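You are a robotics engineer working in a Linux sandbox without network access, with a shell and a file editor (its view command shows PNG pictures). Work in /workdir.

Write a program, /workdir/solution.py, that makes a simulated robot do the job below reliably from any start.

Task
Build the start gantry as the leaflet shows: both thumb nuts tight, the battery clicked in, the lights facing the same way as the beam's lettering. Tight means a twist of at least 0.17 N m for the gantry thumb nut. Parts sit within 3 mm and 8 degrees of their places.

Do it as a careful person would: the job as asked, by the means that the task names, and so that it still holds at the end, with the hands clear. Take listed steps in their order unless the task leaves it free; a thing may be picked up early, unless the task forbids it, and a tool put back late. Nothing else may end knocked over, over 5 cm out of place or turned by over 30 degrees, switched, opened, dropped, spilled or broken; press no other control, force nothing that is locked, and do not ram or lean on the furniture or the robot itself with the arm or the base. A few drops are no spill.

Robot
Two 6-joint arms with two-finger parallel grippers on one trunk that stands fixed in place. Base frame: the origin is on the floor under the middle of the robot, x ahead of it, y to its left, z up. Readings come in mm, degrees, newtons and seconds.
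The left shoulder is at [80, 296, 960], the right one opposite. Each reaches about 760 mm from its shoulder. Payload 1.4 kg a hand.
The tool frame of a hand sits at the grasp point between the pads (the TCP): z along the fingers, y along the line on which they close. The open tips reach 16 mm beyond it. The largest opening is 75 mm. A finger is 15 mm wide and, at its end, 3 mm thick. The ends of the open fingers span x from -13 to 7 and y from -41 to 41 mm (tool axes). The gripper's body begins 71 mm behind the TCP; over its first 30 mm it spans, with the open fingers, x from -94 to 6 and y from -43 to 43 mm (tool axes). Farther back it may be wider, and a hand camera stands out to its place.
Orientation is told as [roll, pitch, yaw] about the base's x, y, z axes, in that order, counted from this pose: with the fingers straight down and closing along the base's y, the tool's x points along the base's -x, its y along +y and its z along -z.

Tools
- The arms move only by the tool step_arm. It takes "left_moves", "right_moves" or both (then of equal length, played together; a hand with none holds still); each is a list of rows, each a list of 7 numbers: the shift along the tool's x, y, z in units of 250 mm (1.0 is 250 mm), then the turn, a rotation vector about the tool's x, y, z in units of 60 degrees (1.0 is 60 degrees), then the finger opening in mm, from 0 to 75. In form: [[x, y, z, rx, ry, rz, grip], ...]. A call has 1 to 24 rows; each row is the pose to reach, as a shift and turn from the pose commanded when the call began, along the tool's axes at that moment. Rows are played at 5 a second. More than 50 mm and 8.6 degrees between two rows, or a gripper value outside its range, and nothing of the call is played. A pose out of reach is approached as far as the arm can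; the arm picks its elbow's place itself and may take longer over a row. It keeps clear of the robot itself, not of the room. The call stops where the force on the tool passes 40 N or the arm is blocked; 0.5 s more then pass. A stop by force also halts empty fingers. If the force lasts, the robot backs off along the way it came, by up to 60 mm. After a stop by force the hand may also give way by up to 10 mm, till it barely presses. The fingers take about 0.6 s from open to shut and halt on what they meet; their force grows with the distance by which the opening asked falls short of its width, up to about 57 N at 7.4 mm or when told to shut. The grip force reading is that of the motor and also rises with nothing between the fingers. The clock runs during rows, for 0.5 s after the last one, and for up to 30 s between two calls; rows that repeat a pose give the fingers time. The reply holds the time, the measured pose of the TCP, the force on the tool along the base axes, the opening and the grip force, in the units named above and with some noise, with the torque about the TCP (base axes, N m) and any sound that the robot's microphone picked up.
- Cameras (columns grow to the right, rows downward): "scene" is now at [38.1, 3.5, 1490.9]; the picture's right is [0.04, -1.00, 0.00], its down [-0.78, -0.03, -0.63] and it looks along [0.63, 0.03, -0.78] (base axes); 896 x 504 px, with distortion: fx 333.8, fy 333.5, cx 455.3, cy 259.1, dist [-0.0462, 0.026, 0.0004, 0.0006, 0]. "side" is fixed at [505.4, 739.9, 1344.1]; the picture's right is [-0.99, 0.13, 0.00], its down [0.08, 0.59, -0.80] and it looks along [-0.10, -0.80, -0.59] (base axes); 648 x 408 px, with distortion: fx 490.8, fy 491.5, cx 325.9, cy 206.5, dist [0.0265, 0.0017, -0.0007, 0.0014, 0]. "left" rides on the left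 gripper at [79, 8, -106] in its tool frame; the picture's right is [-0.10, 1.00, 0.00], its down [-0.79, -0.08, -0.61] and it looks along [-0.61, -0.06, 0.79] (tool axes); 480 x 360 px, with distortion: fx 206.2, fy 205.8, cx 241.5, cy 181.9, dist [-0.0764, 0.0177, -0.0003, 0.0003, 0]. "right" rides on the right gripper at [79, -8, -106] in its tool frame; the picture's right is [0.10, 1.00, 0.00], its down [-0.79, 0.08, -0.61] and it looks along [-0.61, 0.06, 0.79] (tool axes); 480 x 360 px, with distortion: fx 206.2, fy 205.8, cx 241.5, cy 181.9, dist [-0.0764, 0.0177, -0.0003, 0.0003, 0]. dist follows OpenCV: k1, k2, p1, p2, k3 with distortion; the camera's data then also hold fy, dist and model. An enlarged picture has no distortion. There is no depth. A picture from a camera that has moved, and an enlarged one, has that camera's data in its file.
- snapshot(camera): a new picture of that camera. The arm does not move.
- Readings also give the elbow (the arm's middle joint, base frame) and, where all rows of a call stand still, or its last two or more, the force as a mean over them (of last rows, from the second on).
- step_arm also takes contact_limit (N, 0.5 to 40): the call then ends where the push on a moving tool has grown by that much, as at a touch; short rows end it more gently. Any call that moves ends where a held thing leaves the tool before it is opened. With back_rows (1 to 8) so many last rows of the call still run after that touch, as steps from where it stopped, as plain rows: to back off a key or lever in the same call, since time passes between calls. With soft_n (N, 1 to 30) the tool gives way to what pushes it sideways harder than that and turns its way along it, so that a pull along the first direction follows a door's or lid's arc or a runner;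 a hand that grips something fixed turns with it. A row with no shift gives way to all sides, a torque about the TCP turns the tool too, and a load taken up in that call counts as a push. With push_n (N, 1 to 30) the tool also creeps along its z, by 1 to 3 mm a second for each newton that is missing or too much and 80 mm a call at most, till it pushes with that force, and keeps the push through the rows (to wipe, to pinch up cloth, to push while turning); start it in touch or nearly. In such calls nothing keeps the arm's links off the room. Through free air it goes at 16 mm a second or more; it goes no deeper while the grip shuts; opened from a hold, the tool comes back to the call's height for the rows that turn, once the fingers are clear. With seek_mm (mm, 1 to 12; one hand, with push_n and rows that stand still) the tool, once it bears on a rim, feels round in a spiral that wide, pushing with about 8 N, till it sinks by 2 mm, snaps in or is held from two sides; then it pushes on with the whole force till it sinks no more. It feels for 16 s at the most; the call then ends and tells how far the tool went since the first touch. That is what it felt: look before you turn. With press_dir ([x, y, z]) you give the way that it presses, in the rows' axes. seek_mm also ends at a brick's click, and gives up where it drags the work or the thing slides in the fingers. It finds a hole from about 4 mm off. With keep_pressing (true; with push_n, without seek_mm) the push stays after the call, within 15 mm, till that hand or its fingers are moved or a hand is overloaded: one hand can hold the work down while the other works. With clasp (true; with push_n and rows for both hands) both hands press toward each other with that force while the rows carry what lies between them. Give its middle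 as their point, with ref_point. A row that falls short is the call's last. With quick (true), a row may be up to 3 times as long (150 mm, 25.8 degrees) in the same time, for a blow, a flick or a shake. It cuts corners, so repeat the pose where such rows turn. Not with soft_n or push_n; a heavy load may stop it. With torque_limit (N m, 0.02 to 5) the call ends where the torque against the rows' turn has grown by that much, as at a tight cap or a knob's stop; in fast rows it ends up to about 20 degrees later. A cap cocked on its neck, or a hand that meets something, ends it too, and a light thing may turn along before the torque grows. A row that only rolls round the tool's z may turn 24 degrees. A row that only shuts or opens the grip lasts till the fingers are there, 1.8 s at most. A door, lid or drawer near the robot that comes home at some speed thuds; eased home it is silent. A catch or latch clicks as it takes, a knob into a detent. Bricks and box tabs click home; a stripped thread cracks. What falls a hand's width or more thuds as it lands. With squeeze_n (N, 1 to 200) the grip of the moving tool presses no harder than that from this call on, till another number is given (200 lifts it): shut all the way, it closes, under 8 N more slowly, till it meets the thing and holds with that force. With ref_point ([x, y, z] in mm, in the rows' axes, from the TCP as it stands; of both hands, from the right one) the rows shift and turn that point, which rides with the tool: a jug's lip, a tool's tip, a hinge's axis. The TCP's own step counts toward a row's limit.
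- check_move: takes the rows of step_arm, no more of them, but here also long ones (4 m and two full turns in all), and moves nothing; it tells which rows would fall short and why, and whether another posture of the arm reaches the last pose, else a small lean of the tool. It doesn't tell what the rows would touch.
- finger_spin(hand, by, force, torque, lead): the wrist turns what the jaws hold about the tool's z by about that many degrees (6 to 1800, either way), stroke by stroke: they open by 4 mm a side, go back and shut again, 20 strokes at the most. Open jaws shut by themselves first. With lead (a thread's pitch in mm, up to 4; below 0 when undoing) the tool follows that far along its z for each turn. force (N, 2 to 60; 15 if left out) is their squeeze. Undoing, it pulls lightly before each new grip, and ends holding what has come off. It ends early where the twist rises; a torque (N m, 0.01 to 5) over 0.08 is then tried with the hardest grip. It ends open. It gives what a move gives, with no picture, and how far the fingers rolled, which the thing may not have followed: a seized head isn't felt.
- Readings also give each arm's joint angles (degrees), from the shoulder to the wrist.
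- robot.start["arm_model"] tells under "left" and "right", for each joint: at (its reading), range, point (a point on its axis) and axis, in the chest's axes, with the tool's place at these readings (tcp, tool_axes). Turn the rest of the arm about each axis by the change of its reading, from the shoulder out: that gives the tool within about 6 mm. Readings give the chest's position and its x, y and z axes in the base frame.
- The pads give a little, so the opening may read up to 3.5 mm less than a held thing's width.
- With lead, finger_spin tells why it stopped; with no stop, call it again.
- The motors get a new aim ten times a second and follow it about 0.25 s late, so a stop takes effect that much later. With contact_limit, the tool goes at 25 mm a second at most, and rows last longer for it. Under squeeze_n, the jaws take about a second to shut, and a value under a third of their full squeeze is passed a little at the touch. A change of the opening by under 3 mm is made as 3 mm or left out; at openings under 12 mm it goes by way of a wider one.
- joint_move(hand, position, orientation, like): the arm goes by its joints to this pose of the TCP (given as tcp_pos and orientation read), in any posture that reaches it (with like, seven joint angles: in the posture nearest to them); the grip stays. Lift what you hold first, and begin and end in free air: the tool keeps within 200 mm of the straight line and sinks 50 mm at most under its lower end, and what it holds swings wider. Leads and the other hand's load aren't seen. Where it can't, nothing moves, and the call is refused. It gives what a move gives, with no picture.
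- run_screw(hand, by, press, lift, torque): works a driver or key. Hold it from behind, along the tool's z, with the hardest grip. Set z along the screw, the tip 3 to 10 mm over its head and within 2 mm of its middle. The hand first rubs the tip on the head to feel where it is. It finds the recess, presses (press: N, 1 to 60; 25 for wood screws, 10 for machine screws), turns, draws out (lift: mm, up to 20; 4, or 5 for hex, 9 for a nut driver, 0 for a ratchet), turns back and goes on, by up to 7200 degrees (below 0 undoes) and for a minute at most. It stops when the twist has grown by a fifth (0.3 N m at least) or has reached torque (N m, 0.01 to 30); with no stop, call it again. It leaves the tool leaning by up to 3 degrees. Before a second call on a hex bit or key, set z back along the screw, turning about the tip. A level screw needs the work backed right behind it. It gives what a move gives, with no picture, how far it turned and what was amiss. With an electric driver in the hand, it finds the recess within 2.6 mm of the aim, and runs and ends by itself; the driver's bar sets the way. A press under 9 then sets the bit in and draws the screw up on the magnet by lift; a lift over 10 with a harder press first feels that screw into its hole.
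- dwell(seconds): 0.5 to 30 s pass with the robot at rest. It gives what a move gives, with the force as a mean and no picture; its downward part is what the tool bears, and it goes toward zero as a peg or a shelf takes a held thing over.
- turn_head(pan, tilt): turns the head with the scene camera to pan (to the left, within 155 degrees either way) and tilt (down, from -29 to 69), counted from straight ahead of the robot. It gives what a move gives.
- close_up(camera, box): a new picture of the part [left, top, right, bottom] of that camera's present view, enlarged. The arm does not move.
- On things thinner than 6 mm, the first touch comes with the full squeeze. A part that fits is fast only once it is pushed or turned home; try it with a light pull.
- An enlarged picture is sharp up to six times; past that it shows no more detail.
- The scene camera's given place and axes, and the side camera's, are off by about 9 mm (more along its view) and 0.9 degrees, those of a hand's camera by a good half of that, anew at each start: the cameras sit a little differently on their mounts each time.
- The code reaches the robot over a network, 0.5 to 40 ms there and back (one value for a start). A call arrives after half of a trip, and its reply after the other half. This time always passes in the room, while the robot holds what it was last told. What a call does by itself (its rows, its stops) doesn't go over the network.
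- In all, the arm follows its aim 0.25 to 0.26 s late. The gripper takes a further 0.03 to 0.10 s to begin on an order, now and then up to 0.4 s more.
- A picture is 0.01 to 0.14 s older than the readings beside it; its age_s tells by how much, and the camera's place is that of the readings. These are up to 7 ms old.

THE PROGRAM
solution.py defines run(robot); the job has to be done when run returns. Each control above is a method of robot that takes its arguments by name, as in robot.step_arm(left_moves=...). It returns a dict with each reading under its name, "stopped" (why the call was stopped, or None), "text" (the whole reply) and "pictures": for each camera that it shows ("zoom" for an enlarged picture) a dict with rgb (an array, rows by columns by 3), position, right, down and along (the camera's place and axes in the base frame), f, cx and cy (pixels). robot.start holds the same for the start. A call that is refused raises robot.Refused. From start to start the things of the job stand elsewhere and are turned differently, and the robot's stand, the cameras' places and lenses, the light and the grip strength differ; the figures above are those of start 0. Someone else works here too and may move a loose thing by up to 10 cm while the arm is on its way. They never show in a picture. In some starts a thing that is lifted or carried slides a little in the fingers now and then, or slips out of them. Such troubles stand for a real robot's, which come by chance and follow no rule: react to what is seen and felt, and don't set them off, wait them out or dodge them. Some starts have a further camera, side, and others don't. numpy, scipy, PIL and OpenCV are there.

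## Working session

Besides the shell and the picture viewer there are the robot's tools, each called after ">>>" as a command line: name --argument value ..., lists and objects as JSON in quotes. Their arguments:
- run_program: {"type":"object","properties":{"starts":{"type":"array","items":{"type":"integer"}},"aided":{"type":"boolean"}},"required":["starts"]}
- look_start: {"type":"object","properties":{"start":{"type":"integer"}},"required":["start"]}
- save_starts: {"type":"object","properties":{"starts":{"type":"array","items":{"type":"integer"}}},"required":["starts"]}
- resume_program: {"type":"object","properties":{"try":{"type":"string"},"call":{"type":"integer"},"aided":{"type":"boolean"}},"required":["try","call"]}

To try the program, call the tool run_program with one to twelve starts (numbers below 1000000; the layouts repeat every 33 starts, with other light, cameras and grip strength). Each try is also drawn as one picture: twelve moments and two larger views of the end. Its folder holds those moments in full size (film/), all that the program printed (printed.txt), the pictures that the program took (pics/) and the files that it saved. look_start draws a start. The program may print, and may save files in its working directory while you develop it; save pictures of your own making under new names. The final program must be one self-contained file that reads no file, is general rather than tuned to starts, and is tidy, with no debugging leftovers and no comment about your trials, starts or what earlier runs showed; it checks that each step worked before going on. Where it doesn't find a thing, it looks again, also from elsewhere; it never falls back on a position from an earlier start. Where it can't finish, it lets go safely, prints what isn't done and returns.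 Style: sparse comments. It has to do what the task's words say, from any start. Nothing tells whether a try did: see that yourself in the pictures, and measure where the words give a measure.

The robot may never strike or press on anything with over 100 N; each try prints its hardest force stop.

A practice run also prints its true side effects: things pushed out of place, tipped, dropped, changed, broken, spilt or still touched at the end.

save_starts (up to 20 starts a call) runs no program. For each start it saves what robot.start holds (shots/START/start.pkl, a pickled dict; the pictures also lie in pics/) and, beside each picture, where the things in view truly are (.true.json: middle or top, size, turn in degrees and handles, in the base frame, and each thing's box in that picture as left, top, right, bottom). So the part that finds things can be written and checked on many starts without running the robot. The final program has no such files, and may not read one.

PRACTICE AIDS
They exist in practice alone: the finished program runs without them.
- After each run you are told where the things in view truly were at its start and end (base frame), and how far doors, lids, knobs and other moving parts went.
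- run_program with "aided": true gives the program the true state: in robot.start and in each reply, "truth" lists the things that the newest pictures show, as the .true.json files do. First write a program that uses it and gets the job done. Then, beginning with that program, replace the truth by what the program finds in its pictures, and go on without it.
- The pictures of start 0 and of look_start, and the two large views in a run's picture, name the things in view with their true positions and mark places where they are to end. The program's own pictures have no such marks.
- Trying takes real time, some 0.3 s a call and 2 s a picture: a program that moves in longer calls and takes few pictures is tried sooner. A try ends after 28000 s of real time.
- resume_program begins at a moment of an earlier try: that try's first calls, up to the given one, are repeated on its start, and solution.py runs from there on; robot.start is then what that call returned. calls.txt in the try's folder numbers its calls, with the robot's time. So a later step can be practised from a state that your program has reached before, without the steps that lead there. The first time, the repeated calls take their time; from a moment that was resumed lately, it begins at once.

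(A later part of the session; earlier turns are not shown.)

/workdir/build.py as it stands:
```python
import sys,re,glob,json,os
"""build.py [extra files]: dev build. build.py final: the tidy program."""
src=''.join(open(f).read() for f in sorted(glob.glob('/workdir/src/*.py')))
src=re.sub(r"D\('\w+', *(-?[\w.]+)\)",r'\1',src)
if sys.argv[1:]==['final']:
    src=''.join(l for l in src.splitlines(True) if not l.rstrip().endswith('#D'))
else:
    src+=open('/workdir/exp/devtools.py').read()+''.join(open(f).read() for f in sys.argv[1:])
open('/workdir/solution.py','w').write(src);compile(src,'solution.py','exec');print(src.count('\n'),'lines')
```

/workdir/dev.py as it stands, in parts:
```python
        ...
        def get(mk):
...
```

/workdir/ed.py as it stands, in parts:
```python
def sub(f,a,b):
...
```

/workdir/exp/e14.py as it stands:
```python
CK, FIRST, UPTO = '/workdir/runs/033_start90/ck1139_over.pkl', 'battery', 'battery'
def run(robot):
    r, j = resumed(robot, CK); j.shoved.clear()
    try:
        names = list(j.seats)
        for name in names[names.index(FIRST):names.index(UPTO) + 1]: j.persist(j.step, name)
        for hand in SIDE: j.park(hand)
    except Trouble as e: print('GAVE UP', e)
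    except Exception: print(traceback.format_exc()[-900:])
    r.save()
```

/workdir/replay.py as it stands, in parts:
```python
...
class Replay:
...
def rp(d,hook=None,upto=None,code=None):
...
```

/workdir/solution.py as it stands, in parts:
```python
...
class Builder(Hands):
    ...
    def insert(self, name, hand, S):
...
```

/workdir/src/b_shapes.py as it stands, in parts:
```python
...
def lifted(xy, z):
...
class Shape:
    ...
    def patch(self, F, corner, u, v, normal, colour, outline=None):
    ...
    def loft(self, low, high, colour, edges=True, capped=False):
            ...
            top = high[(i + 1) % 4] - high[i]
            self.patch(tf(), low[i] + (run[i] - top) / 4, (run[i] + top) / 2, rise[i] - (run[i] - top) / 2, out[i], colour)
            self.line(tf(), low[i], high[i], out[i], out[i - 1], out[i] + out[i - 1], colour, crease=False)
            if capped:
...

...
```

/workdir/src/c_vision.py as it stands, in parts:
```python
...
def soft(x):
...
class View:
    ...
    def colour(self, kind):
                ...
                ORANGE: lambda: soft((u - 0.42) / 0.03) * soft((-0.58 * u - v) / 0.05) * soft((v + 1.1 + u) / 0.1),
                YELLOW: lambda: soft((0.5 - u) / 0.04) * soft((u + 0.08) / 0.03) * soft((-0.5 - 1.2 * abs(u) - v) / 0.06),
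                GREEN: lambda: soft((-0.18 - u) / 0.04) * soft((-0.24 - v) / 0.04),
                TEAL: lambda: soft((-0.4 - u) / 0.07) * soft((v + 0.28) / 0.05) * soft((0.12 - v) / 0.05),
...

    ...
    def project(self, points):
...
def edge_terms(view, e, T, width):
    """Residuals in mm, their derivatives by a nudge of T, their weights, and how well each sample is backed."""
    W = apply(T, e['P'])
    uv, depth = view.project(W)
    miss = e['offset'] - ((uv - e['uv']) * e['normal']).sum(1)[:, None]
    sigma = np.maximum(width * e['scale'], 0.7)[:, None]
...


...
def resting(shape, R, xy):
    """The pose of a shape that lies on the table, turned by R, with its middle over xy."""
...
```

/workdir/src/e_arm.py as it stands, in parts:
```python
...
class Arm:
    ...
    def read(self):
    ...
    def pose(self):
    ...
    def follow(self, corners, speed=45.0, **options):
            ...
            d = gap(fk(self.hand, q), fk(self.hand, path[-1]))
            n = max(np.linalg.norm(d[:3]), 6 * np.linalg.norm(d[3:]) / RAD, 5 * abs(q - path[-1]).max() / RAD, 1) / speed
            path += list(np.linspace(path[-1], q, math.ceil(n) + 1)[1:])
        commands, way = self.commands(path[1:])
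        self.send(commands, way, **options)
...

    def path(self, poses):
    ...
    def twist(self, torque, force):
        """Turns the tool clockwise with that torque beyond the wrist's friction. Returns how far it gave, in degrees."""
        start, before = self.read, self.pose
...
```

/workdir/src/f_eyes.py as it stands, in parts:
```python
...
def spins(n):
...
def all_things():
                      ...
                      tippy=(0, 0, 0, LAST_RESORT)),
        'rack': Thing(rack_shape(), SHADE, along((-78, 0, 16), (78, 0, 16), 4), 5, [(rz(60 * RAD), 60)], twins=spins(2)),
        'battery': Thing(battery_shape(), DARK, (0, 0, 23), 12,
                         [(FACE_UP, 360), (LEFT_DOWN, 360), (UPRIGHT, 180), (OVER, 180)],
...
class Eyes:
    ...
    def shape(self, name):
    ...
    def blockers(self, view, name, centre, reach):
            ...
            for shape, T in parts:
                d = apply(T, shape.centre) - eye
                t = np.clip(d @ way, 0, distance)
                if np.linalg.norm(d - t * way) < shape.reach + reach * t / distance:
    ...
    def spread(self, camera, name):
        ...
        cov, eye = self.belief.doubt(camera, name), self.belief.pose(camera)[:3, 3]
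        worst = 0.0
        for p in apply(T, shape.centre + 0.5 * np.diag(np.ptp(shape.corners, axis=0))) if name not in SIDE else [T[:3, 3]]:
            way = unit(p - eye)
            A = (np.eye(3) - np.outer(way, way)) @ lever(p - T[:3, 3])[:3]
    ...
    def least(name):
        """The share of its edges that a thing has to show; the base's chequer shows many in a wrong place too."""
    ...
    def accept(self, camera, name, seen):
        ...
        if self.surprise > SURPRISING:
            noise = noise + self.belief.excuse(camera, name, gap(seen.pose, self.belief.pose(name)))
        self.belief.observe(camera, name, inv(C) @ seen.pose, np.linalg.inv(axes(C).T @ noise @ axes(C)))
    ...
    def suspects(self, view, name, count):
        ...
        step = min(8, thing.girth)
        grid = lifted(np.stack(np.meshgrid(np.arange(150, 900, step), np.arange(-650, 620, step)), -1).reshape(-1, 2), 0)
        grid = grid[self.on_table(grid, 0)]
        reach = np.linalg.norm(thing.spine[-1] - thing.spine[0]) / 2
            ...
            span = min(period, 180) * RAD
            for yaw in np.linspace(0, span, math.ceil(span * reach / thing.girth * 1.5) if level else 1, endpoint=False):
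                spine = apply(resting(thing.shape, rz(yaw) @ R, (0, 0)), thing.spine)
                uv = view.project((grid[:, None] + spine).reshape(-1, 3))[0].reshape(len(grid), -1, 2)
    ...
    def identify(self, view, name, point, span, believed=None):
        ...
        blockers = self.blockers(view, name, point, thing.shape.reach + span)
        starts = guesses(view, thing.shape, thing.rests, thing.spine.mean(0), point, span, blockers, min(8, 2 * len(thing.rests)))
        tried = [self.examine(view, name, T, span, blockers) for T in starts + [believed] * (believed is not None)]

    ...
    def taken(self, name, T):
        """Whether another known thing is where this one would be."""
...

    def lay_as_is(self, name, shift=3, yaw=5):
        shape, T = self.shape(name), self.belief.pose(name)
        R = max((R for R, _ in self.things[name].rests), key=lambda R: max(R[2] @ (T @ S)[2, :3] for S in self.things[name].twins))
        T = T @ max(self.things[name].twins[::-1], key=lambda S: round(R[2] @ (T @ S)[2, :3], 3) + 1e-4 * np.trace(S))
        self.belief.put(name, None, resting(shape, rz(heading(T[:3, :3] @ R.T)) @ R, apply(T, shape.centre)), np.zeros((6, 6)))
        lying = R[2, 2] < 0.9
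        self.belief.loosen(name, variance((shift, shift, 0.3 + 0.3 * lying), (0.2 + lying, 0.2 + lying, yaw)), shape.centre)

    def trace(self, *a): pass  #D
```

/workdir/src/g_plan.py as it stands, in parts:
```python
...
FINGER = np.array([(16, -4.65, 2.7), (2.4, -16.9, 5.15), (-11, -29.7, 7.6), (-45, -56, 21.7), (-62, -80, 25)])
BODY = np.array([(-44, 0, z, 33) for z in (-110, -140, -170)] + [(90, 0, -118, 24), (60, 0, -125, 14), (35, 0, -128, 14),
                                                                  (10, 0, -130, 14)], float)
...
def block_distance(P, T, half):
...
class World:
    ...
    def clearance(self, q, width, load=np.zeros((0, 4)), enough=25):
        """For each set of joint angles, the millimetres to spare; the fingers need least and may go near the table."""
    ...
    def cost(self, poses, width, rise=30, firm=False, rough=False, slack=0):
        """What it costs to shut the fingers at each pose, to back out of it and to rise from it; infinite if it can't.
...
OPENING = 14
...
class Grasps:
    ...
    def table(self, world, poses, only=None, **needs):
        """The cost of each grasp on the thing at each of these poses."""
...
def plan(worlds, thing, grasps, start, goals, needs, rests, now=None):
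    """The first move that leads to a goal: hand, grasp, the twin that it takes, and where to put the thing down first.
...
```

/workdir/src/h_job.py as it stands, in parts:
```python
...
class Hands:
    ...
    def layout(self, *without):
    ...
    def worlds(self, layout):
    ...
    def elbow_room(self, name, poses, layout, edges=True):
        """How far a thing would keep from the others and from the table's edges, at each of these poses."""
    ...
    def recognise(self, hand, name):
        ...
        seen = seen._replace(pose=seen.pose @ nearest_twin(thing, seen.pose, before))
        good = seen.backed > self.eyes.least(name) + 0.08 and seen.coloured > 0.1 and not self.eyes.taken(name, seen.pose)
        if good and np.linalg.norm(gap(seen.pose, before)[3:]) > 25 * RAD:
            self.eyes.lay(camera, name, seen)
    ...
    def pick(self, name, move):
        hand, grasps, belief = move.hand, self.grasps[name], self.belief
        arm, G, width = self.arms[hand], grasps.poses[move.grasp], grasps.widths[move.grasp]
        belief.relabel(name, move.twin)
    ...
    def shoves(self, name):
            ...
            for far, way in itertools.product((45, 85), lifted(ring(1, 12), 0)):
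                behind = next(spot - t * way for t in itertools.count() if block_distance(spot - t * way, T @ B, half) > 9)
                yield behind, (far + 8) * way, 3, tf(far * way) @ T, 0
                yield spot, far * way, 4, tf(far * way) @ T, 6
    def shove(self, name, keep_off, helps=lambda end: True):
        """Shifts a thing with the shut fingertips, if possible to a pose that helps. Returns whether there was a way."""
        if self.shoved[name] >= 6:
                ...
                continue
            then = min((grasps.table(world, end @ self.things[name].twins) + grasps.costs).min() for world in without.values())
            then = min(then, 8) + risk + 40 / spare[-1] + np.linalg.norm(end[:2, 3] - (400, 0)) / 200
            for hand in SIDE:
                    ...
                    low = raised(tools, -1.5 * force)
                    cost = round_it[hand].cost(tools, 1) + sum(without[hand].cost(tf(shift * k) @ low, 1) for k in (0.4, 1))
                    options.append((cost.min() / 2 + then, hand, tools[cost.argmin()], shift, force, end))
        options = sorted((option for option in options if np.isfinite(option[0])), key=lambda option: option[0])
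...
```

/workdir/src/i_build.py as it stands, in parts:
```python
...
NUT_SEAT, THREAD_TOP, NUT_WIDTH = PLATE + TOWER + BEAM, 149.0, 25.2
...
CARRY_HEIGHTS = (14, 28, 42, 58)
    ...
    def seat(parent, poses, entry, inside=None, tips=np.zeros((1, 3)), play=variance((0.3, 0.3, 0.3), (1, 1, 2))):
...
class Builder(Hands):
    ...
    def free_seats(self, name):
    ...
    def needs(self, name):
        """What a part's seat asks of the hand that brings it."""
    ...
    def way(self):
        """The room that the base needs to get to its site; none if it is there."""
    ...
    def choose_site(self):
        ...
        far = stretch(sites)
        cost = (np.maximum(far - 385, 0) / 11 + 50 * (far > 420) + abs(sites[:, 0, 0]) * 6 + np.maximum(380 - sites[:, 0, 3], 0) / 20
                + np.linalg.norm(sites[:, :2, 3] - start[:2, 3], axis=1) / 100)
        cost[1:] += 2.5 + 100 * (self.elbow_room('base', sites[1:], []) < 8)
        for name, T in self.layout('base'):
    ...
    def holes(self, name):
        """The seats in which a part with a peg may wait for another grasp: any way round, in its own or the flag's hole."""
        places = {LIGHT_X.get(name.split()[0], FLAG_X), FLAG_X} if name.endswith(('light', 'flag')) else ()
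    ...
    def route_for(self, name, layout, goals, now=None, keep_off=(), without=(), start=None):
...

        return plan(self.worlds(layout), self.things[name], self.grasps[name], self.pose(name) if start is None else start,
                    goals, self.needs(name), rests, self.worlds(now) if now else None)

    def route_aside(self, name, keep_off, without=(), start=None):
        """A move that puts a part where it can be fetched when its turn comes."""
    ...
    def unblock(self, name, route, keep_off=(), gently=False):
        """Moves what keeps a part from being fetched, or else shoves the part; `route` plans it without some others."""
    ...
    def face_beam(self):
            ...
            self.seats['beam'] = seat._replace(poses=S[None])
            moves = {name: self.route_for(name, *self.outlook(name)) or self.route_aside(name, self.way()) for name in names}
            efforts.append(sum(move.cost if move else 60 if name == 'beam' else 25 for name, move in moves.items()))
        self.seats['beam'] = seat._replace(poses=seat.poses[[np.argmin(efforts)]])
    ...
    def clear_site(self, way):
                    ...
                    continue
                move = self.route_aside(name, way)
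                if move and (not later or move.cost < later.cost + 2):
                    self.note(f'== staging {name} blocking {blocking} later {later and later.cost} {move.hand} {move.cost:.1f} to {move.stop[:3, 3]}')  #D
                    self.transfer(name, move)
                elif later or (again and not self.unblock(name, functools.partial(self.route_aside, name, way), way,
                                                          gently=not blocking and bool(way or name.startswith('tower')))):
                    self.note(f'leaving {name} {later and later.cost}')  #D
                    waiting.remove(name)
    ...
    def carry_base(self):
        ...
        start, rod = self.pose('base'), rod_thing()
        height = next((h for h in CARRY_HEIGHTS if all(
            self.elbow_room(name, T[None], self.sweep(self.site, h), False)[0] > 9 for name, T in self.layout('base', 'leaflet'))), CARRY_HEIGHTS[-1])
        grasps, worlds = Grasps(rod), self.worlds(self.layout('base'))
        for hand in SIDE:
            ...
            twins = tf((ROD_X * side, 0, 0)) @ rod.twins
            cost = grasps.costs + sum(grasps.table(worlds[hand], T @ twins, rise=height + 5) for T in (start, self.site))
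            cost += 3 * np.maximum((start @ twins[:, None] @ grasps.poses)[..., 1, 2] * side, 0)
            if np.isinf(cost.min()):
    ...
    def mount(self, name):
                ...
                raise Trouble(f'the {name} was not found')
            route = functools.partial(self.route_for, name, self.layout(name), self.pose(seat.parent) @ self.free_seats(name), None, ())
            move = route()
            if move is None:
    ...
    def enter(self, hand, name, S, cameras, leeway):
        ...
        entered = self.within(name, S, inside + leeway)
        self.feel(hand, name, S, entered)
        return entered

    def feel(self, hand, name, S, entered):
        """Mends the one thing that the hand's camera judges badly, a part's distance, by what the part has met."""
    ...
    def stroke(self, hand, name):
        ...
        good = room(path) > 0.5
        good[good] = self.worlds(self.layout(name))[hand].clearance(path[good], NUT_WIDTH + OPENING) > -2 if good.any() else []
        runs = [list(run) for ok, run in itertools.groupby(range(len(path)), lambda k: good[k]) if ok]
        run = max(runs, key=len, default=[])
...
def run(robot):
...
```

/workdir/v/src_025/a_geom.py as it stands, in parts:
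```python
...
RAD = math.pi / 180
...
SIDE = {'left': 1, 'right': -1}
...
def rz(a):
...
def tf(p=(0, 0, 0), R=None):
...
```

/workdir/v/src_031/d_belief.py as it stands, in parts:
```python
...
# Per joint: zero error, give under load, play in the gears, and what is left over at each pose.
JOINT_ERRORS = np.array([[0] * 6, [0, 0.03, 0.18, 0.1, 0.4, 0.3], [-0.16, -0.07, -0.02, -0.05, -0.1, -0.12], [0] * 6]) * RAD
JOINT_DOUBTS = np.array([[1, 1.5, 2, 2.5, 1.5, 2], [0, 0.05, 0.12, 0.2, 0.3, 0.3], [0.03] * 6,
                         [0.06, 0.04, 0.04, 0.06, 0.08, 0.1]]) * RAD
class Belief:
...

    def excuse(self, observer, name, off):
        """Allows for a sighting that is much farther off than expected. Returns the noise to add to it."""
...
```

```bash
cd /workdir && cp -r src v/src_034 && cat > p_tmp.py <<'E'
from ed import *
sub('b_shapes.py',"""            self.patch(tf(), low[i] + (run[i] - top) / 4, (run[i] + top) / 2, rise[i] - (run[i] - top) / 2, out[i], colour)
""","""            taper = (run[i] - top) / 2
            self.patch(tf(), low[i] + taper / 2, (run[i] + top) / 2, rise[i] - taper, out[i], colour)
""")
sub('c_vision.py',"""soft((u + 0.08) / 0.03) * soft((-0.5 - 1.2""","""soft((u + 0.08) / 0.03)
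                * soft((-0.5 - 1.2""")
sub('c_vision.py',"""    W = apply(T, e['P'])
    uv, depth = view.project(W)
""","""    W = apply(T, e['P'])
    uv = view.project(W)[0]
""")
sub('d_belief.py',"""0.4, 0.3], [-0.16, -0.07, -0.02, -0.05, -0.1, -0.12], [0] * 6]) * RAD""","""0.4, 0.3], [-0.16, -0.07, -0.02, -0.05, -0.1, -0.12],
                         [0] * 6]) * RAD""")
sub('d_belief.py',"def excuse(self, observer, name, off):","def excuse(self, name, off):")
sub('f_eyes.py',"self.belief.excuse(camera, name, gap","self.belief.excuse(name, gap")
sub('e_arm.py',"""            n = max(np.linalg.norm(d[:3]), 6 * np.linalg.norm(d[3:]) / RAD, 5 * abs(q - path[-1]).max() / RAD, 1) / speed
            path += list(np.linspace(path[-1], q, math.ceil(n) + 1)[1:])
""","""            far = max(np.linalg.norm(d[:3]), 6 * np.linalg.norm(d[3:]) / RAD, 5 * abs(q - path[-1]).max() / RAD, 1)
            path += list(np.linspace(path[-1], q, math.ceil(far / speed) + 1)[1:])
""")
sub('e_arm.py',"Turns the tool clockwise with that torque beyond the wrist's friction. Returns how far it gave, in degrees.","Turns the tool clockwise with that torque beyond the wrist's friction. Returns the degrees that it gave.")
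sub('f_eyes.py',"[(rz(60 * RAD), 60)], twins=spins(2)),","[(rz(60 * RAD), 60)],\n                      twins=spins(2)),")
sub('f_eyes.py',"""        worst = 0.0
        for p in apply(T, shape.centre + 0.5 * np.diag(np.ptp(shape.corners, axis=0))) if name not in SIDE else [T[:3, 3]]:
""","""        ends, worst = apply(T, shape.centre + 0.5 * np.diag(np.ptp(shape.corners, axis=0))), 0.0
        for p in [T[:3, 3]] if name in SIDE else ends:
""")
sub('f_eyes.py',"""        grid = lifted(np.stack(np.meshgrid(np.arange(150, 900, step), np.arange(-650, 620, step)), -1).reshape(-1, 2), 0)
""","""        grid = np.stack(np.meshgrid(np.arange(150, 900, step), np.arange(-650, 620, step), 0.0), -1).reshape(-1, 3)
""")
sub('f_eyes.py',"""            for yaw in np.linspace(0, span, math.ceil(span * reach / thing.girth * 1.5) if level else 1, endpoint=False):
""","""            turns = math.ceil(span * reach / thing.girth * 1.5) if level else 1
            for yaw in np.linspace(0, span, turns, endpoint=False):
""")
sub('f_eyes.py',"thing.spine.mean(0), point, span, blockers, min(8, 2 * len(thing.rests)))","thing.spine.mean(0), point, span, blockers,\n                         min(8, 2 * len(thing.rests)))")
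between('f_eyes.py',"    def lay_as_is(","shape.centre)\n\0","") if 0 else None
s=open('src/f_eyes.py').read()
s=s[:s.index("    def lay_as_is(")]+'''    def lay_as_is(self, name, shift=3, yaw=5):
        """Lets a thing rest on the table where it is believed to be, in the nearest tilt in which it can lie."""
        thing, T = self.things[name], self.belief.pose(name)
        R = max((R for R, _ in thing.rests), key=lambda R: max(R[2] @ (T @ S)[2, :3] for S in thing.twins))
        T = T @ max(thing.twins[::-1], key=lambda S: round(R[2] @ (T @ S)[2, :3], 3) + 1e-4 * np.trace(S))
        T = resting(thing.shape, rz(heading(T[:3, :3] @ R.T)) @ R, apply(T, thing.shape.centre))
        lying = R[2, 2] < 0.9
        self.belief.put(name, None, T, np.zeros((6, 6)))
        self.belief.loosen(name, variance((shift, shift, 0.3 + 0.3 * lying), (0.2 + lying, 0.2 + lying, yaw)),
                           thing.shape.centre)
'''
open('src/f_eyes.py','w').write(s)
s=open('src/g_plan.py').read()
a=s.index("BODY = np.array(");b=s.index("LIMBS = ")
s=s[:a]+"""BODY = np.array([(-44, 0, -110, 33), (-44, 0, -140, 33), (-44, 0, -170, 33),
                 (90, 0, -118, 24), (60, 0, -125, 14), (35, 0, -128, 14), (10, 0, -130, 14)], float)
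"""+s[b:]
open('src/g_plan.py','w').write(s)
sub('h_job.py',"""        good = seen.backed > self.eyes.least(name) + 0.08 and seen.coloured > 0.1 and not self.eyes.taken(name, seen.pose)
""","""        good = (seen.backed > self.eyes.least(name) + 0.08 and seen.coloured > 0.1
                and not self.eyes.taken(name, seen.pose))
""")
sub('h_job.py',"""                behind = next(spot - t * way for t in itertools.count() if block_distance(spot - t * way, T @ B, half) > 9)
                yield behind, (far + 8)""","""                behind = next(t for t in itertools.count() if block_distance(spot - t * way, T @ B, half) > 9)
                yield spot - behind * way, (far + 8)""")
sub('h_job.py',"Shifts a thing with the shut fingertips, if possible to a pose that helps. Returns whether there was a way.","Shifts a thing with the shut fingertips, if possible to a pose that helps. Returns whether it could.")
sub('h_job.py',"""            then = min((grasps.table(world, end @ self.things[name].twins) + grasps.costs).min() for world in without.values())
""","""            twins = end @ self.things[name].twins
            then = min((grasps.table(world, twins) + grasps.costs).min() for world in without.values())
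""")
sub('h_job.py',"""                    cost = round_it[hand].cost(tools, 1) + sum(without[hand].cost(tf(shift * k) @ low, 1) for k in (0.4, 1))
""","""                    cost = sum(without[hand].cost(tf(shift * k) @ low, 1) for k in (0.4, 1))
                    cost += round_it[hand].cost(tools, 1)
""")
sub('h_job.py',"arm, G, width = self.arms[hand], grasps.poses[move.grasp], grasps.widths[move.grasp]","G, width = grasps.poses[move.grasp], grasps.widths[move.grasp]")
sub('i_build.py',"""abs(sites[:, 0, 0]) * 6 + np.maximum(380 - sites[:, 0, 3], 0) / 20
                + np.linalg.norm(sites[:, :2, 3] - start[:2, 3], axis=1) / 100)""","""abs(sites[:, 0, 0]) * 6
                + np.maximum(380 - sites[:, 0, 3], 0) / 20
                + np.linalg.norm(sites[:, :2, 3] - start[:2, 3], axis=1) / 100)""")
sub('i_build.py',"The seats in which a part with a peg may wait for another grasp: any way round, in its own or the flag's hole.","Where a part with a peg may wait for another grasp: any way round, in its own or the flag's hole.")
sub('i_build.py',"""        return plan(self.worlds(layout), self.things[name], self.grasps[name], self.pose(name) if start is None else start,
                    goals, self.needs(name), rests, self.worlds(now) if now else None)
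""","""        start = self.pose(name) if start is None else start
        return plan(self.worlds(layout), self.things[name], self.grasps[name], start, goals, self.needs(name), rests,
                    self.worlds(now) if now else None)
""")
sub('i_build.py',"""self.route_aside(name, self.way()) for name in names}""","""self.route_aside(name, self.way())
                     for name in names}""")
sub('i_build.py',"""                move = self.route_aside(name, way)
                if move and""","""                route = functools.partial(self.route_aside, name, way)
                move, gently = route(), not blocking and bool(way or name.startswith('tower'))
                if move and""")
sub('i_build.py',"""                elif later or (again and not self.unblock(name, functools.partial(self.route_aside, name, way), way,
                                                          gently=not blocking and bool(way or name.startswith('tower')))):
""","""                elif later or (again and not self.unblock(name, route, way, gently)):
""")
sub('i_build.py',"""        height = next((h for h in CARRY_HEIGHTS if all(
            self.elbow_room(name, T[None], self.sweep(self.site, h), False)[0] > 9 for name, T in self.layout('base', 'leaflet'))), CARRY_HEIGHTS[-1])
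""","""        for height in CARRY_HEIGHTS:
            sweep = self.sweep(self.site, height)
            if all(self.elbow_room(name, T[None], sweep, False)[0] > 9 for name, T in self.layout('base', 'leaflet')):
                break
""")
sub('i_build.py',"""            cost = grasps.costs + sum(grasps.table(worlds[hand], T @ twins, rise=height + 5) for T in (start, self.site))
            cost += 3 *""","""            cost = sum(grasps.table(worlds[hand], T @ twins, rise=height + 5) for T in (start, self.site))
            cost += grasps.costs + 3 *""")
sub('i_build.py',"""            route = functools.partial(self.route_for, name, self.layout(name), self.pose(seat.parent) @ self.free_seats(name), None, ())
""","""            goals = self.pose(seat.parent) @ self.free_seats(name)
            route = functools.partial(self.route_for, name, self.layout(name), goals, None, ())
""")
sub('i_build.py',"""        good[good] = self.worlds(self.layout(name))[hand].clearance(path[good], NUT_WIDTH + OPENING) > -2 if good.any() else []
""","""        if good.any():
            good[good] = self.worlds(self.layout(name))[hand].clearance(path[good], NUT_WIDTH + OPENING) > -2
""")
sub('i_build.py',"self.feel(hand, name, S, entered)","self.feel(name, S, entered)")
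sub('i_build.py',"def feel(self, hand, name, S, entered):","def feel(self, name, S, entered):")
E
python3 p_tmp.py && rm p_tmp.py; grep -n "excuse\|\.feel" *.py exp/*.py | grep -v solution | cut -c1-100; python3 build.py final && python3 lint.py; python3 -c "
import numpy as np
for step in (8,5):
  a=np.stack(np.meshgrid(np.arange(150, 900, step), np.arange(-650, 620, step), 0.0), -1).reshape(-1, 3)
  b=np.stack(np.meshgrid(np.arange(150, 900, step), np.arange(-650, 620, step)), -1).reshape(-1, 2)
  print(a.dtype,np.array_equal(a[:,:2],b))"
```

```text
2929 lines
used once: []
attrs never read: []
methods never called: []
self attrs undefined: set()
float64 True
float64 True
```

```bash
cd /workdir && export OMP_NUM_THREADS=1 OPENBLAS_NUM_THREADS=1; python3 build.py exp/e14.py && cp solution.py v/dev14.py; cat > /tmp/cmp2.py <<'E'
import sys,numpy as np
sys.path.insert(0,'/workdir')
import replay
worst=[]
ga=replay.Replay.__getattr__
def g2(s,n):
    f=ga(s,n)
    def w(**k):
        r=f(**k);old=s.l[s.i][1]
        for key in k:
            if key.endswith('moves') or key=='box':
                a,b=np.array(k[key],float),np.array(old.get(key,0),float)
                worst.append((s.i,float(abs(a-b).max()) if a.shape==b.shape else 99))
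        return r
    return w
replay.Replay.__getattr__=g2
replay.rp('runs/034_start90',code='v/dev14.py')
print(len(worst),'first differing',next((w for w in worst if w[1]>1e-3),None))
E
python3 /tmp/cmp2.py | tail -3 & timeout 500 python3 t25.py 0 3 24 12 6 31 | cut -c1-160; wait; python3 build.py final; cp solution.py v/final_035.py; rm -rf v/src_035; cp -r src v/src_035
```

```text
3036 lines
Trying again: the battery is upside down.
replay ended at 141 step_arm
128 first differing (140, 99)
Trying again: the battery is upside down.
Trying again: the battery is upside down.
Trying again: the battery is upside down.
Trying again: the battery is upside down.
Trying again: the battery is upside down.
Trying again: the battery is upside down.
0 FAIL the battery is upside down picks 33 cpu 37 ['leaving battery None', 'shove battery L 12 t55 by [-42 73 0 ] 4', 'TROUBLE the battery is upside down']
Trying again: the battery is upside down.
Trying again: the battery is upside down.
Trying again: the battery is upside down.
Trying again: the battery is upside down.
Trying again: the battery is upside down.
Trying again: the battery is upside down.
3 FAIL the battery is upside down picks 30 cpu 27 ['leaving nut 2 None', 'shove nut 2 L 21 t55 by [-38 22 0 ] 4', 'TROUBLE the battery is upside down']
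Trying again: the battery is upside down.
Trying again: the battery is upside down.
Trying again: the battery is upside down.
Trying again: the battery is upside down.
Trying again: the battery is upside down.
Trying again: the battery is upside down.
24 FAIL the battery is upside down picks 29 cpu 37 ['leaving beam None', 'leaving nut 1 None', 'shove beam L 5 t45 by [-80 46 0 ] 3', 'shove nut 1 L 6 t62 by [-
Trying again: the battery is upside down.
Trying again: the battery is upside down.
Trying again: the battery is upside down.
Trying again: the battery is upside down.
Trying again: the battery is upside down.
Trying again: the battery is upside down.
12 FAIL the battery is upside down picks 29 cpu 36 ['TROUBLE the battery is upside down', 'shove battery R 3 t30 by [23 39 0 ] 0']
Trying again: the battery is upside down.
Trying again: the battery is upside down.
Trying again: the battery is upside down.
Trying again: the battery is upside down.
Trying again: the battery is upside down.
Trying again: the battery is upside down.
6 FAIL the battery is upside down picks 29 cpu 35 ['TROUBLE the battery is upside down']
Trying again: the battery is upside down.
Trying again: the battery is upside down.
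Trying again: the battery is upside down.
Trying again: the battery is upside down.
Trying again: the battery is upside down.
Trying again: the battery is upside down.
31 FAIL the battery is upside down picks 26 cpu 30 ['TROUBLE the battery is upside down']
2929 lines
```

```bash
cd /workdir && sed -n 1,45p t25.py | cut -c1-220
```

```text
"""offline kinematic run of the whole job: t25.py START[:mod].. ; mod = seed for random tumbling/moving of parts"""
from dev import *
import traceback,io,contextlib
OUT=[]
Hands.note=lambda s,t:OUT.append(t) if t.startswith(('==','TROUBLE','leaving','site','FAKE')) else None
Eyes.trace=lambda *a:None
def fake_play(orders,**o):
    for arm,(c,_) in orders.items():
        arm.belief.read[arm.hand]=np.array(c[-1]);arm.width=max(arm.grip,getattr(arm,'hw',0));arm.aim=fk(arm.hand,np.array(c[-1]));arm.robot.t+=.2*len(c)+.5
import dev;dev.play=fake_play
class V:
    def __init__(s,c): s.camera=c
Eyes.picture=lambda s,c,*a:V(c);Eyes.measure=lambda *a,**k:True
Hands.review=lambda *a:None;Hands.recognise=lambda *a:True
Arm.settle=lambda s,T,*a,**k:(s.line(T),True)[1]
Arm.sink=lambda *a:0;Arm.wiggle=lambda *a:0
Arm.regain=lambda s:None
def _press(s,*a): s.clicked=True
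Arm.press=_press
def shut(s,hand,name,width,squeeze=0):
    a=s.arms[hand];a.hw=width;a.fingers(0);a.reply={hand+'_contact_force':0}
Hands.shut=shut
_f=Arm.fingers
def fingers(s,w,**k):
    if w>0: s.hw=0
    _f(s,w)
Arm.fingers=fingers
def enter(s,hand,name,S,c,l): s.arms[hand].line(s.tool(name,S,0));return True
Builder.enter=enter;Builder.run_home=lambda *a:True
def screw(s,name):
    hand=max(SIDE,key=lambda h:len(s.stroke(h,name)[0]));tools,path=s.stroke(hand,name);s.note(f'== screw {hand} {7.8*len(path):.0f}')
    if len(path)<6: raise Trouble('no stroke')
    s.park(OTHER[hand]);s.approach(hand,name,inv(s.pose(name))@tools[2],NUT_WIDTH+OPENING);s.withdraw(hand)
    s.placed[name]=tf(np.r_[s.placed[name][:2,3],NUT_SEAT]);s.sits(name,[hand+' camera'])
Builder.screw=screw
_sh,_shs=Hands.shove,Hands.shoves
def shove(s,name,*k):
    opts=list(_shs(s,name));srch=s.search
    def search(w):
        t=[t for t in OUT if t.startswith('== shove')][-1];e=[o[3] for o in opts if f'by {o[1]}' in t][0]
        s.belief.put(name,None,e,np.eye(6)*1e-6);s.eyes.known.append(name);srch(w)
    s.search=search
    try: return _sh(s,name,*k)
    finally: del s.search
Hands.shove=shove
```

```bash
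cd /workdir && export OMP_NUM_THREADS=1 OPENBLAS_NUM_THREADS=1; sed -i "s/s.arms\[hand\].line(s.tool(name,S,0));return True/s.arms[hand].line(s.tool(name,S,6*(name=='battery')));return True/" t25.py; (timeout 500 python3 t25.py 0 3 24 & timeout 500 python3 t25.py 12 6 31; wait) | grep -v clicked | cut -c1-150; python3 build.py final; cmp solution.py v/final_035.py && echo same
```

```text
0 ok picks 16 cpu 19 ['leaving battery None', 'shove battery L 12 t55 by [-42 73 0 ] 4']
12 ok picks 15 cpu 19 []
3 ok picks 16 cpu 12 ['leaving nut 2 None', 'shove nut 2 L 21 t55 by [-38 22 0 ] 4']
6 ok picks 16 cpu 23 []
24 ok picks 18 cpu 20 ['leaving beam None', 'leaving nut 1 None', 'shove beam L 5 t45 by [-80 46 0 ] 3', 'shove nut 1 L 6 t62 by [-80 46 0 ] 3']
31 ok picks 15 cpu 21 []
2929 lines
same
```

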